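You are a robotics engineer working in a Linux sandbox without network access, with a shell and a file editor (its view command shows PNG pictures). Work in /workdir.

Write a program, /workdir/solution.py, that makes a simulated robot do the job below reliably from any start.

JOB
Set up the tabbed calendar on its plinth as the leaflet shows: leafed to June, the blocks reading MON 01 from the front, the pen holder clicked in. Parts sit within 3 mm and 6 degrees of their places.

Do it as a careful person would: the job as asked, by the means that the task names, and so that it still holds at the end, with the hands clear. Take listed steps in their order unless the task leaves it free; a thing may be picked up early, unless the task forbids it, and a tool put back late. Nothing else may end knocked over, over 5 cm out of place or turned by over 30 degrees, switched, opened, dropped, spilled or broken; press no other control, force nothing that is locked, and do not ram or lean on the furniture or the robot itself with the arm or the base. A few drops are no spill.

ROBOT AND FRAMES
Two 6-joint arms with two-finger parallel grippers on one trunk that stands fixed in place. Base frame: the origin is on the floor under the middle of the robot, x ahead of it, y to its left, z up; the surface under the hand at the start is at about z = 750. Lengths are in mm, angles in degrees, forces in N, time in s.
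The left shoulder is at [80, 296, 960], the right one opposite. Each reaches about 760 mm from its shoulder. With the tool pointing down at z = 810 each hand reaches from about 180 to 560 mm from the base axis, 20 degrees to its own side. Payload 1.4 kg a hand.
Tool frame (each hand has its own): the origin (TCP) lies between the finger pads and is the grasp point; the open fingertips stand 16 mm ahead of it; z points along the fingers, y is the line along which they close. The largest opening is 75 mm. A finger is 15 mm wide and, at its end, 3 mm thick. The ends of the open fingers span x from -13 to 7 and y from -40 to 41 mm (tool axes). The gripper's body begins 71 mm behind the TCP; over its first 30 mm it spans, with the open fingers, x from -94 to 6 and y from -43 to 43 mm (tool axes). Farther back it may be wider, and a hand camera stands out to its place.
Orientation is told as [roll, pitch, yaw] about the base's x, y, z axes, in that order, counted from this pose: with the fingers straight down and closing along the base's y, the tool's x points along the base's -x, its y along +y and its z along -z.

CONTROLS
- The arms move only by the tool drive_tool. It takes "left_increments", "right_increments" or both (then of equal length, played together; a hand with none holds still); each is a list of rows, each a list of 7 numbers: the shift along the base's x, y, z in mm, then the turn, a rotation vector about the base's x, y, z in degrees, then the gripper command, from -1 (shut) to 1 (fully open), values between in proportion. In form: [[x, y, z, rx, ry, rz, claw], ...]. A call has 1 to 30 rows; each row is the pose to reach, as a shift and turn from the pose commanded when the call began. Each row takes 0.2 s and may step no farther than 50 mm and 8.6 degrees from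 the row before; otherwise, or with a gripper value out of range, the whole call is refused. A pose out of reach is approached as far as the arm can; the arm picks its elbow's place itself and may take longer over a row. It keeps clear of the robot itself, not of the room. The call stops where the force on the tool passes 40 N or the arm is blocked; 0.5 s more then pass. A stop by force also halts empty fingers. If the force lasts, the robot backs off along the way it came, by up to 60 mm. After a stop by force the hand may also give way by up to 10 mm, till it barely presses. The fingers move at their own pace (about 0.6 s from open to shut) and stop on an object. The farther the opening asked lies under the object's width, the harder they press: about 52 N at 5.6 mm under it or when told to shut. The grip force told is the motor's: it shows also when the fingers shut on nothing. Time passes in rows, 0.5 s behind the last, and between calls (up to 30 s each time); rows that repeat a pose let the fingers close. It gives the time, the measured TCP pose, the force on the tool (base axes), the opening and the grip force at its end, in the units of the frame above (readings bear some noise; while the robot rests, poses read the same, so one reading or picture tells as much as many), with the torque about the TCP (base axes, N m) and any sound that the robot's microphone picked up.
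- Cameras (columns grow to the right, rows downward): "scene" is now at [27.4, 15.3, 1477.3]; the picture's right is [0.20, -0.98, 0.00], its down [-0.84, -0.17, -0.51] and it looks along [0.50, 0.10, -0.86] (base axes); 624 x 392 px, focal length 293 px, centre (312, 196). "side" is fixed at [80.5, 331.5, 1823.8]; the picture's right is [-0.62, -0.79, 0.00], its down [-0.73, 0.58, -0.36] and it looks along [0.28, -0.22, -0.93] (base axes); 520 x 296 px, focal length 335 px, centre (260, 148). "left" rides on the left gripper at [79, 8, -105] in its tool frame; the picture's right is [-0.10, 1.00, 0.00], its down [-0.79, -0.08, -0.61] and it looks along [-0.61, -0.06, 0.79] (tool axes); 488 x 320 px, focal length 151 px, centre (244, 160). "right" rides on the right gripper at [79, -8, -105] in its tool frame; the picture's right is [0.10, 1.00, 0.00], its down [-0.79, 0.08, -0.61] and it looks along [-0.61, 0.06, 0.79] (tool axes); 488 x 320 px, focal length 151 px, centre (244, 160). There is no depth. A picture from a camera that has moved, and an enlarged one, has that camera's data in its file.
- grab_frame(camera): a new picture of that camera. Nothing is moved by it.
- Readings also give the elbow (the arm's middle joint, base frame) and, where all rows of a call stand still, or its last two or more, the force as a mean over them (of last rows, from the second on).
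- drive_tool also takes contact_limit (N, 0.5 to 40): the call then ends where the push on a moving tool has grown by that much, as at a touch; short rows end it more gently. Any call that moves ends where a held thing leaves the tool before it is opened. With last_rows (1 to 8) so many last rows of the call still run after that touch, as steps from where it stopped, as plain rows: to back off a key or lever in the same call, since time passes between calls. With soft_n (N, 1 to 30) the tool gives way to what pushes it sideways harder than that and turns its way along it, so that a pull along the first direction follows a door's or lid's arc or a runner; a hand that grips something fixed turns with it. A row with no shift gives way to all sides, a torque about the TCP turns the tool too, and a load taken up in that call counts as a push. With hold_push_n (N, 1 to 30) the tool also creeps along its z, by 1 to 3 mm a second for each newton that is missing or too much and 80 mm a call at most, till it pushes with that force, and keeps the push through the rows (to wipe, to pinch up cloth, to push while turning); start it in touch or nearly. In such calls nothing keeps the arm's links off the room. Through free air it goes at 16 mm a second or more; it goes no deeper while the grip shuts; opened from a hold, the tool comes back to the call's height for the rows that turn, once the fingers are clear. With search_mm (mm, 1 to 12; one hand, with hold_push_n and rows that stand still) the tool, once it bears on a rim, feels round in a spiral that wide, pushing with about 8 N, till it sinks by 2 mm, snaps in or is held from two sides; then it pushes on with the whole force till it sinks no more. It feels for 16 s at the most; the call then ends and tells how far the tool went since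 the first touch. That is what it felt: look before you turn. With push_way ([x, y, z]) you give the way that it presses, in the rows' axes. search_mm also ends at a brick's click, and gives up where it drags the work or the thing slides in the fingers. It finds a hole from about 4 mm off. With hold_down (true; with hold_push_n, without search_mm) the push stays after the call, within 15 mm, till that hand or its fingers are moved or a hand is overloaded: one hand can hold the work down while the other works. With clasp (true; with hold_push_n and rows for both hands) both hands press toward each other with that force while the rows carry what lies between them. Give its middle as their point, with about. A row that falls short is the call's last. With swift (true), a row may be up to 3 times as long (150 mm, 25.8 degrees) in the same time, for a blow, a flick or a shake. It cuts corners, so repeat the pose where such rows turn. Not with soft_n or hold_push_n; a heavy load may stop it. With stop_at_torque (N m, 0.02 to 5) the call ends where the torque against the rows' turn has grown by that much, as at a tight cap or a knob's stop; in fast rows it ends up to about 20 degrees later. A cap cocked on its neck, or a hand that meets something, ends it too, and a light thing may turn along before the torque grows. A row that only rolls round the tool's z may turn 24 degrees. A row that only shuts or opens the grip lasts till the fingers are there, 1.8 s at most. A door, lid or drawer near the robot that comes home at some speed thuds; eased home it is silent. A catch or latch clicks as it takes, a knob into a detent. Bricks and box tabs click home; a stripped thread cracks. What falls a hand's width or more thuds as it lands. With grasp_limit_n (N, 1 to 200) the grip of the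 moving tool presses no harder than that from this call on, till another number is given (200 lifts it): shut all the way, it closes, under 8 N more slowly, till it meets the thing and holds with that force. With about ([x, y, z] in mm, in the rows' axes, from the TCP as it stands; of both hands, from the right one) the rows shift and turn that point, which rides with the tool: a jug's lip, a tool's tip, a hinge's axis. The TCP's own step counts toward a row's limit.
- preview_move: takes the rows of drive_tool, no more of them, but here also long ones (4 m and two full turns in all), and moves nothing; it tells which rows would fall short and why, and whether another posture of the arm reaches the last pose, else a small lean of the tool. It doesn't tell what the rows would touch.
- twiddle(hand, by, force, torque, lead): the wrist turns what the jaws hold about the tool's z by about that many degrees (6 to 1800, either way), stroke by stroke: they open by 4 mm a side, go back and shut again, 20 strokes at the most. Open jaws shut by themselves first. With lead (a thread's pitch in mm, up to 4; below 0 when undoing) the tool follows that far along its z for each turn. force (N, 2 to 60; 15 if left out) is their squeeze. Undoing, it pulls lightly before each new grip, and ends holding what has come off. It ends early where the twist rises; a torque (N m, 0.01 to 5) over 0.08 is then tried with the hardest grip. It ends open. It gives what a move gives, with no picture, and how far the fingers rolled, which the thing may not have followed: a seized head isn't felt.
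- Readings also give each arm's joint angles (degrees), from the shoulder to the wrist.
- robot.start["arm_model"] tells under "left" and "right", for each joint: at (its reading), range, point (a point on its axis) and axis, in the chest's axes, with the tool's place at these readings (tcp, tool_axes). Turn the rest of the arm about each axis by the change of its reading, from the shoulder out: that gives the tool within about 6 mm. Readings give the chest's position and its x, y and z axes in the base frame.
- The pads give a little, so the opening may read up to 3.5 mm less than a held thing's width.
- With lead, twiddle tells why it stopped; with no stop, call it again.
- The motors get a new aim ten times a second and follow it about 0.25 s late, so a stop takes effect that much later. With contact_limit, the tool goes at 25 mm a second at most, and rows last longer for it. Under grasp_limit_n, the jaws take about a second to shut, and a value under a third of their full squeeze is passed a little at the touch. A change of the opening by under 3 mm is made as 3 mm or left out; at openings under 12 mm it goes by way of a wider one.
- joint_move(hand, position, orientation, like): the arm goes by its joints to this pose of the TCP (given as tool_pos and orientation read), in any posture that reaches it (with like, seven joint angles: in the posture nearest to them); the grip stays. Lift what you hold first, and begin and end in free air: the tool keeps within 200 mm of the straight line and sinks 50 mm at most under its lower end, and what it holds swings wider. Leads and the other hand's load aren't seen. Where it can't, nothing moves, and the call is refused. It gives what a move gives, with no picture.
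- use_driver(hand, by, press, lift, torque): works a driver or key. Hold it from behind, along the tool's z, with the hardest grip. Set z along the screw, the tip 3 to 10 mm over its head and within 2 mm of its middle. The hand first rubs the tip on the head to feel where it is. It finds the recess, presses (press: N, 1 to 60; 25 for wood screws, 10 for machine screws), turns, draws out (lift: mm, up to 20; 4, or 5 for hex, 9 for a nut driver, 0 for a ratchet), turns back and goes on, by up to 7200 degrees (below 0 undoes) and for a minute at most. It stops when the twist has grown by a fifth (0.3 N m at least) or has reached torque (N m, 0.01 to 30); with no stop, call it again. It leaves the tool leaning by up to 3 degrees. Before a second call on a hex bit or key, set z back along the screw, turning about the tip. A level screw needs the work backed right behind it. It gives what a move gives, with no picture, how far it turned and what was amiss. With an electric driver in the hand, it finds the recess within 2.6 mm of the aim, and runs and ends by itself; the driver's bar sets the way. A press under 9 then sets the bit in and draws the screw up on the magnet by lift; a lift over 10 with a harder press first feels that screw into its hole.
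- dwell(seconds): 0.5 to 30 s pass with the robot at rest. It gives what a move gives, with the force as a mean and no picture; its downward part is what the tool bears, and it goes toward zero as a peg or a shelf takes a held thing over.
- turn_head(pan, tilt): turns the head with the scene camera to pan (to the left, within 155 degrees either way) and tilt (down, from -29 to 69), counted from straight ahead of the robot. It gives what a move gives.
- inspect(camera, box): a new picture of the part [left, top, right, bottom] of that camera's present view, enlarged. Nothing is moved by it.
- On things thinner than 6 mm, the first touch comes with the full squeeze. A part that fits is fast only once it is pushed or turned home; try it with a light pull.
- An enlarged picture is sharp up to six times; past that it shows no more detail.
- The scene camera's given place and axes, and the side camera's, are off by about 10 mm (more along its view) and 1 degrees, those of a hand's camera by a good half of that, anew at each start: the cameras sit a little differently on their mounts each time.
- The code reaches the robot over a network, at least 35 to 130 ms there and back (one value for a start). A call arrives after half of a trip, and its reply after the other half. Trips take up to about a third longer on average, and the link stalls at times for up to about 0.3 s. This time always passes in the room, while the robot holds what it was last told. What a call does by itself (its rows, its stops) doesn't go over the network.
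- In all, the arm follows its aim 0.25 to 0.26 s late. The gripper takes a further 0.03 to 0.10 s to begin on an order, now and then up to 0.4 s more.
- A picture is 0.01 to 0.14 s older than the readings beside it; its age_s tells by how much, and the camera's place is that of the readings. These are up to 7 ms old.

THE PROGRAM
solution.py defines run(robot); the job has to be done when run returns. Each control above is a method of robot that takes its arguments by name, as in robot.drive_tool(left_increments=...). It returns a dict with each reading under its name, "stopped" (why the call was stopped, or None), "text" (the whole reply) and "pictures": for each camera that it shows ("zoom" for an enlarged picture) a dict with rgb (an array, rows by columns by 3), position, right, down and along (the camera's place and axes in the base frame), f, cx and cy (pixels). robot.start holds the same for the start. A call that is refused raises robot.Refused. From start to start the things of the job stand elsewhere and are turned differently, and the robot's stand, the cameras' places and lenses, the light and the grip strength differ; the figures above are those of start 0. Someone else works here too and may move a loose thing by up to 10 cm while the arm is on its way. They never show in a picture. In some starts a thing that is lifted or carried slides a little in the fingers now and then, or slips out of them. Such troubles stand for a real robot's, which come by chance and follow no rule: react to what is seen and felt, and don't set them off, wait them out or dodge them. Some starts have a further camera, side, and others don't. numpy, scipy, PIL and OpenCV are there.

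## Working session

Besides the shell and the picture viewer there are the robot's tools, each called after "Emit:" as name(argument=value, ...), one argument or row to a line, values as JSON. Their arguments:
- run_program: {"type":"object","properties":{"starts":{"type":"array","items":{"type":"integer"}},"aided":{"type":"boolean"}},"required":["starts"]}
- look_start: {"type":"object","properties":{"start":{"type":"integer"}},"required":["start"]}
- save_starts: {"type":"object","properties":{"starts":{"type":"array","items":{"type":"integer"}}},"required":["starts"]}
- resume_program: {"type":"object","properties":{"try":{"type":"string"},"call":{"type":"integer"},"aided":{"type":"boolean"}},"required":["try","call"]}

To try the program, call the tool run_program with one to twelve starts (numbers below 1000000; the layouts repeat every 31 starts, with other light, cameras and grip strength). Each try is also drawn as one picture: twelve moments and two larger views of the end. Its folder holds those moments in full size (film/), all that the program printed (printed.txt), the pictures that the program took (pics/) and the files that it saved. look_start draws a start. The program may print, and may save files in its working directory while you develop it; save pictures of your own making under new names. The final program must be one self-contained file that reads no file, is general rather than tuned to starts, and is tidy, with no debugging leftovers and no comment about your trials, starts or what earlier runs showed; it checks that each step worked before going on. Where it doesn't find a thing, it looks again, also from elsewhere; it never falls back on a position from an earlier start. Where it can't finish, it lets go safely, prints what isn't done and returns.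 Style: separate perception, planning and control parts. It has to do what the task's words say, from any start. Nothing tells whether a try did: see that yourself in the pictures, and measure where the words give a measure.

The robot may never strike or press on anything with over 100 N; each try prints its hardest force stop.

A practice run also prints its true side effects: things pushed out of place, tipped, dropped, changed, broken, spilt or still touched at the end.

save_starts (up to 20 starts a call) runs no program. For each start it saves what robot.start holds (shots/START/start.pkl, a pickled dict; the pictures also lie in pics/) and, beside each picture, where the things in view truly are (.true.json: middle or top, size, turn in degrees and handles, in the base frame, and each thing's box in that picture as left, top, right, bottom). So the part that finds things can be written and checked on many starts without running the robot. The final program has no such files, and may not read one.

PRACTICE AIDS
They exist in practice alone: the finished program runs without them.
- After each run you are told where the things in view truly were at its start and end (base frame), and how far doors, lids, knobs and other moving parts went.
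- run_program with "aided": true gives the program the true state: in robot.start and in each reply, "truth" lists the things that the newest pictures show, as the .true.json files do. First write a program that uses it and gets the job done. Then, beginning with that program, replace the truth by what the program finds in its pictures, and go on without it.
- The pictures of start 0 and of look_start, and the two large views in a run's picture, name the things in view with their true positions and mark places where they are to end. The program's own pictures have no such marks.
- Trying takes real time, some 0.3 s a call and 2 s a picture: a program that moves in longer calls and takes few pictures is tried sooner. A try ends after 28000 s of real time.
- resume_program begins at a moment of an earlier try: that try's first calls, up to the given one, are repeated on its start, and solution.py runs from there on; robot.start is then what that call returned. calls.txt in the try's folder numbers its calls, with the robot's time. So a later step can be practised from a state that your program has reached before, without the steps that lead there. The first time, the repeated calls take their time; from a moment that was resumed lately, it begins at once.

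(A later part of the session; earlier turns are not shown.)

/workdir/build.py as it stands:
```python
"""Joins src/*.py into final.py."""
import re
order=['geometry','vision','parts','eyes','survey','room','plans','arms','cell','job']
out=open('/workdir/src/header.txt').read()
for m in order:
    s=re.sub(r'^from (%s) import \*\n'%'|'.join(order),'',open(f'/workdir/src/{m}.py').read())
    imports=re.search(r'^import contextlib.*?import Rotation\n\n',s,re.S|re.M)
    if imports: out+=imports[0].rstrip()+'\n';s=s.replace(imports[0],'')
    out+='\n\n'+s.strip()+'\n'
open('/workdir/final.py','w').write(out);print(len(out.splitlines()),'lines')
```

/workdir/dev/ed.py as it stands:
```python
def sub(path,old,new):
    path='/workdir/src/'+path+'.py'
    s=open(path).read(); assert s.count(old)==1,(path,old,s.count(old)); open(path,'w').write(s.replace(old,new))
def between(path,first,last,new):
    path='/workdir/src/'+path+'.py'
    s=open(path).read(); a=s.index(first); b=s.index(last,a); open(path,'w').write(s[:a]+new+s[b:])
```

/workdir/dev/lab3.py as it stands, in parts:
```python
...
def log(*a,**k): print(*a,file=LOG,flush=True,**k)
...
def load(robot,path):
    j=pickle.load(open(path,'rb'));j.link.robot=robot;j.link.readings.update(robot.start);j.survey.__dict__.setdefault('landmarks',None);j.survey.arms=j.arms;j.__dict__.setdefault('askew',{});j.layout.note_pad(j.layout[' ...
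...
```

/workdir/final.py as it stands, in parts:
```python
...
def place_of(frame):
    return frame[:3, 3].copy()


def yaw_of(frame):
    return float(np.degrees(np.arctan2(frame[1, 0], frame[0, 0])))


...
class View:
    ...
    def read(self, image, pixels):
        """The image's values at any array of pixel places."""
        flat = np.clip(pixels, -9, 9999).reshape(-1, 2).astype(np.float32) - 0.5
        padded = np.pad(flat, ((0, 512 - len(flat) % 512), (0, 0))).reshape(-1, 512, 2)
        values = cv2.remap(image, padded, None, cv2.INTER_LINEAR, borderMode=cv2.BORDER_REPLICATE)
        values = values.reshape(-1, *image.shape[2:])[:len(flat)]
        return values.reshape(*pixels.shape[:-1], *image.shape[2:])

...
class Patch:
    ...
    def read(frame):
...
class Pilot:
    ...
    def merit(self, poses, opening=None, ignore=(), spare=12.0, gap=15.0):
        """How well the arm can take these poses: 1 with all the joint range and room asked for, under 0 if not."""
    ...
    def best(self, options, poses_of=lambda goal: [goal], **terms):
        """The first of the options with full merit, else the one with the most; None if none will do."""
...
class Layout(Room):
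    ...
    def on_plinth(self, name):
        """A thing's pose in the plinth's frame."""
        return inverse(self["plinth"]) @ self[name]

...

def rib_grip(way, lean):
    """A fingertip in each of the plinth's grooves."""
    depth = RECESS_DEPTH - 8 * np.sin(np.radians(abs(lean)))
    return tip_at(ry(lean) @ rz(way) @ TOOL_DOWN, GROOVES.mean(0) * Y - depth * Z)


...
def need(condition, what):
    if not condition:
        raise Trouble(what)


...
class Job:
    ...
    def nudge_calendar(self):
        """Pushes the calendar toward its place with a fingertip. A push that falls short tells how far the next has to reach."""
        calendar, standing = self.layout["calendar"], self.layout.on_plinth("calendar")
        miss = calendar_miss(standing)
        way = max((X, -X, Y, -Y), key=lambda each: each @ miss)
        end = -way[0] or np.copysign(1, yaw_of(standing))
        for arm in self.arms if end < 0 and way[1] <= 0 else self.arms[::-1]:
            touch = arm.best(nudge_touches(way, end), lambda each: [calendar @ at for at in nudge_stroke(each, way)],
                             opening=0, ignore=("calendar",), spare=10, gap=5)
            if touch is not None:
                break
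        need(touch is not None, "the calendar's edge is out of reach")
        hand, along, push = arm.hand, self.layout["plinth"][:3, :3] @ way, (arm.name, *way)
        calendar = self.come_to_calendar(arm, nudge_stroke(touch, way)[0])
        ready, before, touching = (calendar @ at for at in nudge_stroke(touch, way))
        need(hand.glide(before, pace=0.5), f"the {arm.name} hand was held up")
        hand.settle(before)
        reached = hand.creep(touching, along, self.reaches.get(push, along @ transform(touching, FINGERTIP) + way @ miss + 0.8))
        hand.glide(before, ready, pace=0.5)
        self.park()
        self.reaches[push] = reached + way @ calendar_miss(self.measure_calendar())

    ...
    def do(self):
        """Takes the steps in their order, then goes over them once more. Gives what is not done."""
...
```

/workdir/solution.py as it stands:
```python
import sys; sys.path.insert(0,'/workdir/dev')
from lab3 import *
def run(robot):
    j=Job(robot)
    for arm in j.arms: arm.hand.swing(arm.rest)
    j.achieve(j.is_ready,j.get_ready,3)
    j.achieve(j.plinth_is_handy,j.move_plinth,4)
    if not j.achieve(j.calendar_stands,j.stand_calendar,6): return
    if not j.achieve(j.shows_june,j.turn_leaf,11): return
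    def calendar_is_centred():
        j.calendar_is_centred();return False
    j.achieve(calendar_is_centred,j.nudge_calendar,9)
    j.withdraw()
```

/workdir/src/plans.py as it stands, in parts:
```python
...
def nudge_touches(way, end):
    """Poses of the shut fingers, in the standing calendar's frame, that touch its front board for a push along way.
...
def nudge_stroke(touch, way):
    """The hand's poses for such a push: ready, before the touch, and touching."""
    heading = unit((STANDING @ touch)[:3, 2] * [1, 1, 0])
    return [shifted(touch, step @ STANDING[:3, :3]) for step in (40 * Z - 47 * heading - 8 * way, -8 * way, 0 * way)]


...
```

```bash
cd /workdir && grep -n "def merit" -A26 src/room.py; grep -n "def best" -A16 src/room.py; ls runs/118_start148/state* runs/118_start163/state* | tr '\n' ' '
```

```text
119:    def merit(self, poses, opening=None, ignore=(), spare=12.0, gap=15.0):
120-        """How well the arm can take these poses: 1 with all the joint range and room asked for, under 0 if not."""
121-        joints, worst = None, 1.0
122-        for goal in poses:
123-            joints = self.hand.joints_for(goal, joints)
124-            if joints is None:
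125-                return -9.0
126-            worst = min(worst, (self.hand.chain.room(joints) - 3) / spare,
127-                        (self.clearance(joints, opening, ignore) - 2) / gap)
128-            if worst < 0:
129-                break
130-        return worst
131-
132-    def best(self, options, poses_of=lambda goal: [goal], **terms):
133-        """The first of the options with full merit, else the one with the most; None if none will do."""
134-        chosen, most = None, 0.0
135-        for option in options:
136-            merit = self.merit(poses_of(option), **terms)
137-            if merit > most:
138-                chosen, most = option, merit
139-            if most >= 1:
140-                break
141-        return chosen
142-
143-    def viewpoint(self, target, eyes):
144-        """A free pose with the camera at one of these places, and the target just clear of the fingers."""
145-        options = []
132:    def best(self, options, poses_of=lambda goal: [goal], **terms):
133-        """The first of the options with full merit, else the one with the most; None if none will do."""
134-        chosen, most = None, 0.0
135-        for option in options:
136-            merit = self.merit(poses_of(option), **terms)
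137-            if merit > most:
138-                chosen, most = option, merit
139-            if most >= 1:
140-                break
141-        return chosen
142-
143-    def viewpoint(self, target, eyes):
144-        """A free pose with the camera at one of these places, and the target just clear of the fingers."""
145-        options = []
146-        for eye in eyes:
147-            cameras = [pose(axes_from(target - eye, 0.01 * X - Z) @ rz(roll) @ rx(-26), eye) for roll in range(0, 360, 15)]
148-            options += sorted((camera @ inverse(self.camera.mount) for camera in cameras), key=self.hand.room_at)[:-7:-1]
runs/118_start148/state_103.pkl runs/118_start148/state_104.pkl runs/118_start148/state_114.pkl runs/118_start148/state_125.pkl runs/118_start148/state_135.pkl runs/118_start148/state_145.pkl runs/118_start148/state_155.pkl runs/118_start148/state_156.pkl runs/118_start148/state_172.pkl runs/118_start148/state_174.pkl runs/118_start148/state_176.pkl runs/118_start148/state_178.pkl runs/118_start148/state_180.pkl runs/118_start148/state_182.pkl runs/118_start148/state_184.pkl runs/118_start148/state_186.pkl runs/118_start148/state_188.pkl runs/118_start148/state_2.pkl runs/118_start148/state_48.pkl runs/118_start148/state_49.pkl runs/118_start148/state_50.pkl runs/118_start163/state_111.pkl runs/118_start163/state_112.pkl runs/118_start163/state_122.pkl runs/118_start163/state_133.pkl runs/118_start163/state_144.pkl runs/118_start163/state_155.pkl runs/118_start163/state_167.pkl runs/118_start163/state_168.pkl runs/118_start163/state_180.pkl runs/118_start163/state_182.pkl runs/118_start163/state_184.pkl runs/118_start163/state_186.pkl runs/118_start163/state_188.pkl runs/118_start163/state_190.pkl runs/118_start163/state_192.pkl runs/118_start163/state_194.pkl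 runs/118_start163/state_196.pkl runs/118_start163/state_2.pkl runs/118_start163/state_49.pkl runs/118_start163/state_50.pkl runs/118_start163/state_51.pkl 
```

```bash
cd /workdir && sed -n 1,118p src/room.py
```

```text
from eyes import *
# ======================================================================
# Planning: what stands in the way, and routes round it
# ======================================================================
FINGER_SECTIONS = ((15, -10, 3), (6, -18, 4), (-3, -25, 6), (-14, -32, 8), (-25, -39, 12),
                   (-36, -47, 17), (-48, -62, 22))


def surface_balls(low, high, spacing):
    """Points on the faces of a box, as balls without a radius."""
    low, high = np.array(low, float), np.array(high, float)
    axes = [np.linspace(a, b, int(np.ceil((b - a) / spacing)) + 1) for a, b in zip(low, high)]
    points = np.array(list(itertools.product(*axes)))
    points = points[((points == low) | (points == high)).any(1)]
    return np.c_[points, np.zeros(len(points))]


def rod_balls(a, b, radius, count):
    return np.c_[np.linspace(a, b, count), np.full(count, radius)]


def moved_balls(frame, balls):
    return np.c_[transform(frame, balls[:, :3]), balls[:, 3]]


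def gap_between(some, others):
    return (cdist(some[:, :3], others[:, :3]) - some[:, 3:] - others[:, 3]).min()


FINGER_BALLS = np.concatenate([surface_balls([low, 0, z], [5, thick, z], 14) for z, low, thick in FINGER_SECTIONS])
PALM_BALLS = np.r_[surface_balls([-94, -43, -101], [6, 43, -60], 15),
                   rod_balls([-44, 0, -110], [-44, 0, -190], 31, 5)]


class Room:
    """Named groups of boxes that an arm has to keep clear of."""

    def __init__(self):
        self.groups = {}

    def add(self, name, frame, *boxes):
        self.groups.setdefault(name, []).extend(
            (frame @ offset(*np.add(low, high) / 2), np.subtract(high, low) / 2) for low, high in boxes)

    def put(self, name, frame, *boxes):
        self.remove(name)
        self.add(name, frame, *boxes)

    def remove(self, *names):
        for name in names:
            self.groups.pop(name, None)

    def gaps(self, balls, ignore=()):
        """For each group, how near these balls (x, y, z, radius) come to it."""
        gaps = {}
        for name, boxes in self.groups.items():
            for frame, half in boxes if name not in ignore else ():
                beyond = np.abs((balls[:, :3] - frame[:3, 3]) @ frame[:3, :3]) - half
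                apart = np.sqrt(np.square(np.maximum(beyond, 0)).sum(1)) + np.minimum(beyond.max(1), 0)
                gaps[name] = min(gaps.get(name, np.inf), (apart - balls[:, 3]).min())
        return gaps


TRUNK = Room()
TRUNK.put("robot", np.eye(4), ([-200, -433, 791], [188, 433, 855]), ([-100, -50, 0], [50, 50, 1600]),
          ([7, 247, 850], [113, 353, 1003]), ([7, -353, 850], [113, -247, 1003]))


class Pilot:
    """Plans one arm's moves so that it, and what it holds, keep clear of the room and the other arm."""

    def __init__(self, hand, camera, room):
        self.hand, self.camera, self.room = hand, camera, room
        self.other = None
        self.load = np.zeros((0, 4))
        self.chance = np.random.default_rng(0)

    def empty_handed(self):
        """This planner as it will be once the load is put down."""
        twin = copy.copy(self)
        twin.load = self.load[:0]
        return twin

    def tool_balls(self, opening):
        eye = place_of(self.camera.mount)
        finger = FINGER_BALLS + [0, opening / 2, 0, 0]
        return np.r_[self.load, finger, finger * [1, -1, 1, 1], PALM_BALLS,
                     rod_balls([-15, 0, -125], eye, 9, 8), [[*eye, 19]] * 3]

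    def arm_balls(self, joints):
        """The tool's pose, and balls that cover the arm down to its wrist."""
        tool, points, _ = self.hand.chain.links(joints + self.hand.offsets[:6])
        elbow, wrist, heel = points[2], points[3], transform(tool, [-44, 0, -166])
        outward = unit(points[4] - heel)
        balls = np.r_[rod_balls(points[1], elbow, 45, 5), rod_balls(elbow, wrist, 44, 7),
                      rod_balls(wrist, wrist + 70 * outward, 36, 3), rod_balls(heel, heel + 72 * outward, 34, 4)]
        shift = self.hand.offsets[6:]
        return shifted(tool, shift), balls + [*shift, 0]

    def gaps(self, joints, opening=None, ignore=()):
        tool, arm = self.arm_balls(joints)
        fingers = self.tool_balls(self.hand.opening if opening is None else opening)
        balls = np.r_[moved_balls(tool, fingers), arm[5:]]
        gaps = self.room.gaps(balls, ignore)
        gaps.update(TRUNK.gaps(moved_balls(self.hand.chain.forward(joints) @ inverse(tool), balls)))
        gaps["upper arm"] = gap_between(arm[:5], balls[:len(fingers)]) - 8
        if "other arm" not in ignore:
            gaps["other arm"] = gap_between(self.other.balls(), balls[::-3]) - 10
        return gaps

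    def balls(self):
        """A rough cover of the whole arm as it stands."""
        tool, arm = self.arm_balls(self.hand.joints)
        return np.r_[arm, moved_balls(tool, self.tool_balls(self.hand.opening)[::-4])]

    def clearance(self, joints, opening=None, ignore=()):
        return min(self.gaps(joints, opening, ignore).values())
```

```bash
cd /workdir && cat > /tmp/a.py <<'E'
from lab3 import *
import glob,re
seen={}
for d in sorted(glob.glob('/workdir/runs/1[01]*'),reverse=True):
    n=int(d.split('start')[1])%31
    if n in seen or not os.path.exists(d+'/log.txt'): continue
    m=re.findall(r'## calendar_is_centred .* call (\d+)',open(d+'/log.txt').read())
    if m: seen[n]=f'{d}/state_{m[0]}.pkl'
pickle.dump(seen,open('/tmp/seen.pkl','wb'))
for n in sorted(seen):
    j=pickle.load(open(seen[n],'rb'));cal=j.layout['calendar'];out=[]
    for way,end in((X,-1),(-X,1),(Y,1),(-Y,-1),(-Y,1)):
        for arm in j.arms:
            if way[1]<=0 and (arm.name=='left')!=(end<0): continue
            ms=[arm.merit([cal@at for at in nudge_stroke(e,way)],opening=0,ignore=("calendar",),spare=10,gap=5) for e in nudge_touches(way,end)]
            out.append(max(ms))
    print(n,place_of(j.layout['plinth'])[:2],np.array(out))
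E
./py /tmp/a.py
```

```text
0 [483.7 114.7] [1. 1. 1. 1. 1. 1.]
1 [446.3  75.3] [1. 1. 1. 1. 1. 1.]
2 [447.6 -93.3] [1.  1.  1.  1.  1.  0.9]
3 [509.6  37.4] [1.  1.  1.  1.  1.  0.5]
4 [467.4 -61.8] [ 1.   1.   1.   1.   1.  -0.4]
5 [462.1  95.8] [1.  1.  1.  1.  1.  0.8]
6 [508.  43.] [1.  1.  1.  1.  1.  0.6]
7 [462.7  48.6] [1.  1.  1.  1.  1.  0.9]
8 [446.3 -83.6] [ 1.   1.   1.   1.   1.  -0.6]
9 [461.3  33.8] [1.  1.  1.  1.  1.  0.5]
10 [460.   57.6] [1.  1.  1.  1.  1.  0.7]
11 [478.3  66.7] [1.  1.  1.  1.  1.  0.7]
12 [411.6   4.9] [1. 1. 1. 1. 1. 1.]
13 [421.1 -87.9] [ 1.   1.   1.   1.   1.  -0.6]
14 [478.3 119. ] [1. 1. 1. 1. 1. 1.]
15 [444.7 -37.4] [1.  1.  1.  1.  1.  0.4]
16 [424.3  99.4] [1. 1. 1. 1. 1. 1.]
17 [459.9 -53.6] [ 1.   1.   1.   1.   1.  -0.3]
18 [468.6 -31.3] [ 1.   1.   1.   1.   1.  -0.1]
19 [525.5 -82.7] [ 1.   1.   1.   1.   1.  -0.2]
20 [507.4 -12.3] [1.  1.  1.  1.  1.  0.1]
21 [456.4  73.7] [1.  1.  1.  1.  1.  0.7]
22 [459.7 -35.5] [1.  1.  1.  1.  1.  0.2]
23 [421.2 206.6] [1.  1.  1.  1.  0.8 1. ]
24 [513.7 -78.9] [ 1.   1.   1.   1.   1.  -0.4]
25 [433.7 -94.5] [1.  1.  1.  1.  1.  0.4]
26 [413.2 -22.6] [1. 1. 1. 1. 1. 0.]
27 [510.3   8.4] [1.  1.  1.  1.  1.  0.4]
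28 [520.5 -82.6] [ 1.   1.   1.   1.   1.  -0.3]
29 [486.6 109.8] [ 1.   1.   1.   1.   1.  -0.4]
```

```bash
cd /workdir && cat > /tmp/e.py <<'E'
from ed import *
sub('room','''        """The first of the options with full merit, else the one with the most; None if none will do."""
        chosen, most = None, 0.0
        for option in options:
            merit = self.merit(poses_of(option), **terms)
            if merit > most:
                chosen, most = option, merit
            if most >= 1:
                break
        return chosen
''','''        return best_of(options, lambda option: self.merit(poses_of(option), **terms))
''')
sub('room','''FINGER_BALLS = np''','''def best_of(options, merit_of):
    """The first of the options with full merit, else the one with the most; None if none will do."""
    chosen, most = None, 0.0
    for option in options:
        merit = merit_of(option)
        if merit > most:
            chosen, most = option, merit
        if most >= 1:
            break
    return chosen


FINGER_BALLS = np''')
sub('plans','''def rib_grip(way, lean):''','''def plan_nudge(layout, arms, way):
    """The arm and its touch for such a push. The calendar is best drawn forward at the end that stands farther back."""
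    def merit_of(option):
        arm, touch = option
        return arm.merit([layout["calendar"] @ at for at in nudge_stroke(touch, way)], 0, ("calendar",), spare=10, gap=5)

    ends = [-way[0]] if way[0] else (1, -1) if way[1] > 0 or yaw_of(layout.on_plinth("calendar")) > 0 else (-1, 1)
    return best_of(((arms[int(end > 0)], touch) for end in ends for touch in nudge_touches(way, end)), merit_of)


def rib_grip(way, lean):''')
sub('job','''        calendar, standing = self.layout["calendar"], self.layout.on_plinth("calendar")
''','''        standing = self.layout.on_plinth("calendar")
''')
sub('job','''        end = -way[0] or np.copysign(1, yaw_of(standing))
        for arm in self.arms if end < 0 and way[1] <= 0 else self.arms[::-1]:
            touch = arm.best(nudge_touches(way, end), lambda each: [calendar @ at for at in nudge_stroke(each, way)],
                             opening=0, ignore=("calendar",), spare=10, gap=5)
            if touch is not None:
                break
        need(touch is not None, "the calendar's edge is out of reach")
''','''        plan = plan_nudge(self.layout, self.arms, way)
        need(plan is not None, "the calendar's edge is out of reach")
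        arm, touch = plan
''')
E
./py /tmp/e.py; cat > /tmp/a.py <<'E'
from lab3 import *
seen=pickle.load(open('/tmp/seen.pkl','rb'))
for n in sorted(seen):
    j=pickle.load(open(seen[n],'rb'));print(n,''.join((lambda p:p[0].name[0] if p else '-')(plan_nudge(j.layout,j.arms,w)) for w in(X,-X,Y,-Y)),end='; ')
E
./py /tmp/a.py; python3 build.py; python3 -m pyflakes final.py 2>&1 | head; cp final.py solution.py; cp final.py backup/final_119.py; cp -r src backup/src_119; diff backup/final_112.py final.py | head -150
```

```text
0 lrrl; 1 lrrr; 2 lrrl; 3 lrrl; 4 lrrl; 5 lrrl; 6 lrrl; 7 lrrl; 8 lrrl; 9 lrrl; 10 lrrl; 11 lrrl; 12 lrrr; 13 lrrl; 14 lrrl; 15 lrrl; 16 lrrl; 17 lrrl; 18 lrrl; 19 lrrl; 20 lrrl; 21 lrrl; 22 lrrl; 23 lrrr; 24 lrrl; 25 lrrl; 26 lrrl; 27 lrrl; 28 lrrl; 29 lrrl; 2967 lines
python3.13: No module named pyflakes
1359a1360,1371
> def best_of(options, merit_of):
>     """The first of the options with full merit, else the one with the most; None if none will do."""
>     chosen, most = None, 0.0
>     for option in options:
>         merit = merit_of(option)
>         if merit > most:
>             chosen, most = option, merit
>         if most >= 1:
>             break
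>     return chosen
> 
> 
1463,1471c1475
<         """The first of the options with full merit, else the one with the most; None if none will do."""
<         chosen, most = None, 0.0
<         for option in options:
<             merit = self.merit(poses_of(option), **terms)
<             if merit > most:
<                 chosen, most = option, merit
<             if most >= 1:
<                 break
<         return chosen
---
>         return best_of(options, lambda option: self.merit(poses_of(option), **terms))
1670c1674,1675
<     To draw it forward, they reach behind that board at its right end (1) or its left end (-1).
---
>     To draw it forward, they reach behind that board at its right end (1) or its left end (-1): low and flat,
>     so that they stay under the tabs and do not tip it.
1675c1680
<         spot, heading, yaws, sides = [end * (HALF_WIDTH - 12), -140, -12], -end * X, (0, 8, -8), [end]
---
>         spot, heading, yaws, sides = [end * (HALF_WIDTH - 10), -149, -12], -end * X, (-8 * end, 0, -15 * end), [end]
1678c1683
<     for pitch, yaw, side in itertools.product((25, 35, 45, 55), yaws, sides):
---
>     for pitch, yaw, side in itertools.product((25, 30, 35) if way[1] < 0 else (25, 35, 45, 55), yaws, sides):
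1689a1695,1704
> def plan_nudge(layout, arms, way):
>     """The arm and its touch for such a push. The calendar is best drawn forward at the end that stands farther back."""
>     def merit_of(option):
>         arm, touch = option
>         return arm.merit([layout["calendar"] @ at for at in nudge_stroke(touch, way)], 0, ("calendar",), spare=10, gap=5)
> 
>     ends = [-way[0]] if way[0] else (1, -1) if way[1] > 0 or yaw_of(layout.on_plinth("calendar")) > 0 else (-1, 1)
>     return best_of(((arms[int(end > 0)], touch) for end in ends for touch in nudge_touches(way, end)), merit_of)
> 
> 
1699,1701c1714,1716
< def can_set_on(arm, plinth):
<     """Whether this arm has the reach to stand the calendar on a plinth in this pose, even if it sags in the fingers."""
<     return arm.hand.room_at(shifted(plinth @ SETTING @ ring_grip(y=3, lean=26), 45 * Z)) > 10
---
> def setting_room(arm, plinth):
>     """The joint range left to an arm that stands the calendar on a plinth in this pose, if it sags in the fingers."""
>     return arm.hand.room_at(shifted(plinth @ SETTING @ ring_grip(y=3, lean=26), 45 * Z))
1727c1742
<         if short < max(askew - 4, 1) and can_set_on(setter, end) and free([end]):
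---
>         if short < max(askew - 4, 1) and setting_room(setter, end) > 12 and free([end]):
1752a1768,1772
> def lowering_pose(month):
>     """The calendar's pose as its back foot lands. It leans back, lest the turned leaves weigh the back board shut."""
>     return turned_about(SETTING, rx(-0.9 * month), transform(SETTING, CALENDAR_FEET[2]))
> 
> 
2478c2498
<         return abs(wrap(yaw_of(plinth) - yaw_of(self.layout["pad"]))) <= 8 and can_set_on(self.right, plinth)
---
>         return abs(wrap(yaw_of(plinth) - yaw_of(self.layout["pad"]))) <= 8 and setting_room(self.right, plinth) > 7
2608,2609c2628,2629
<         hand, plinth, height = right.hand, self.layout["plinth"], 25
<         above = [shifted(plinth @ SETTING @ self.grip, [-back, 0, 45 - back / 4]) for back in (0, 20, 40)]
---
>         hand, plinth, landing, height = right.hand, self.layout["plinth"], lowering_pose(self.survey.month), 25
>         above = [shifted(plinth @ landing @ self.grip, [-back, 0, 45 - back / 4]) for back in (0, 20, 40)]
2615c2635
<             goal = shifted(plinth @ SETTING @ self.grip, height * Z)
---
>             goal = shifted(plinth @ landing @ self.grip, height * Z)
2625c2645
<             lowered = shifted(seen, (SETTING[2, 3] - seen[2, 3]) * Z)
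---
>             lowered = shifted(seen, (landing[2, 3] - seen[2, 3]) * Z) @ inverse(landing) @ SETTING
2661a2682,2683
>         if self.right.carries:
>             return False
2663c2685
<         return in_grooves(calendar) and length(calendar_miss(calendar)) < (2.2 if self.clicked else 1.6)
---
>         return in_grooves(calendar) and length(calendar_miss(calendar)) < (2.0 if self.clicked else 1.6)
2666,2667c2688,2692
<         """Pushes the calendar toward its place with a fingertip. A push that falls short tells how far the next has to reach."""
<         calendar, standing = self.layout["calendar"], self.layout.on_plinth("calendar")
---
>         """Pushes the calendar toward its place with a fingertip, or stands it anew if it has left the grooves.
> 
>         A push that falls short tells how far the next has to reach.
>         """
>         standing = self.layout.on_plinth("calendar")
2668a2694,2695
>         if self.right.carries or not in_grooves(shifted(standing, miss * X)):
>             return self.stand_calendar()
2670,2676c2697,2699
<         end = -way[0] or np.copysign(1, yaw_of(standing))
<         for arm in self.arms if end < 0 and way[1] <= 0 else self.arms[::-1]:
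<             touch = arm.best(nudge_touches(way, end), lambda each: [calendar @ at for at in nudge_stroke(each, way)],
<                              opening=0, ignore=("calendar",), spare=10, gap=5)
<             if touch is not None:
<                 break
<         need(touch is not None, "the calendar's edge is out of reach")
---
>         plan = plan_nudge(self.layout, self.arms, way)
>         need(plan is not None, "the calendar's edge is out of reach")
>         arm, touch = plan
2920c2943
<                  "centring the calendar": (self.calendar_is_centred, self.nudge_calendar, 7),
---
>                  "centring the calendar": (self.calendar_is_centred, self.nudge_calendar, 12),
```

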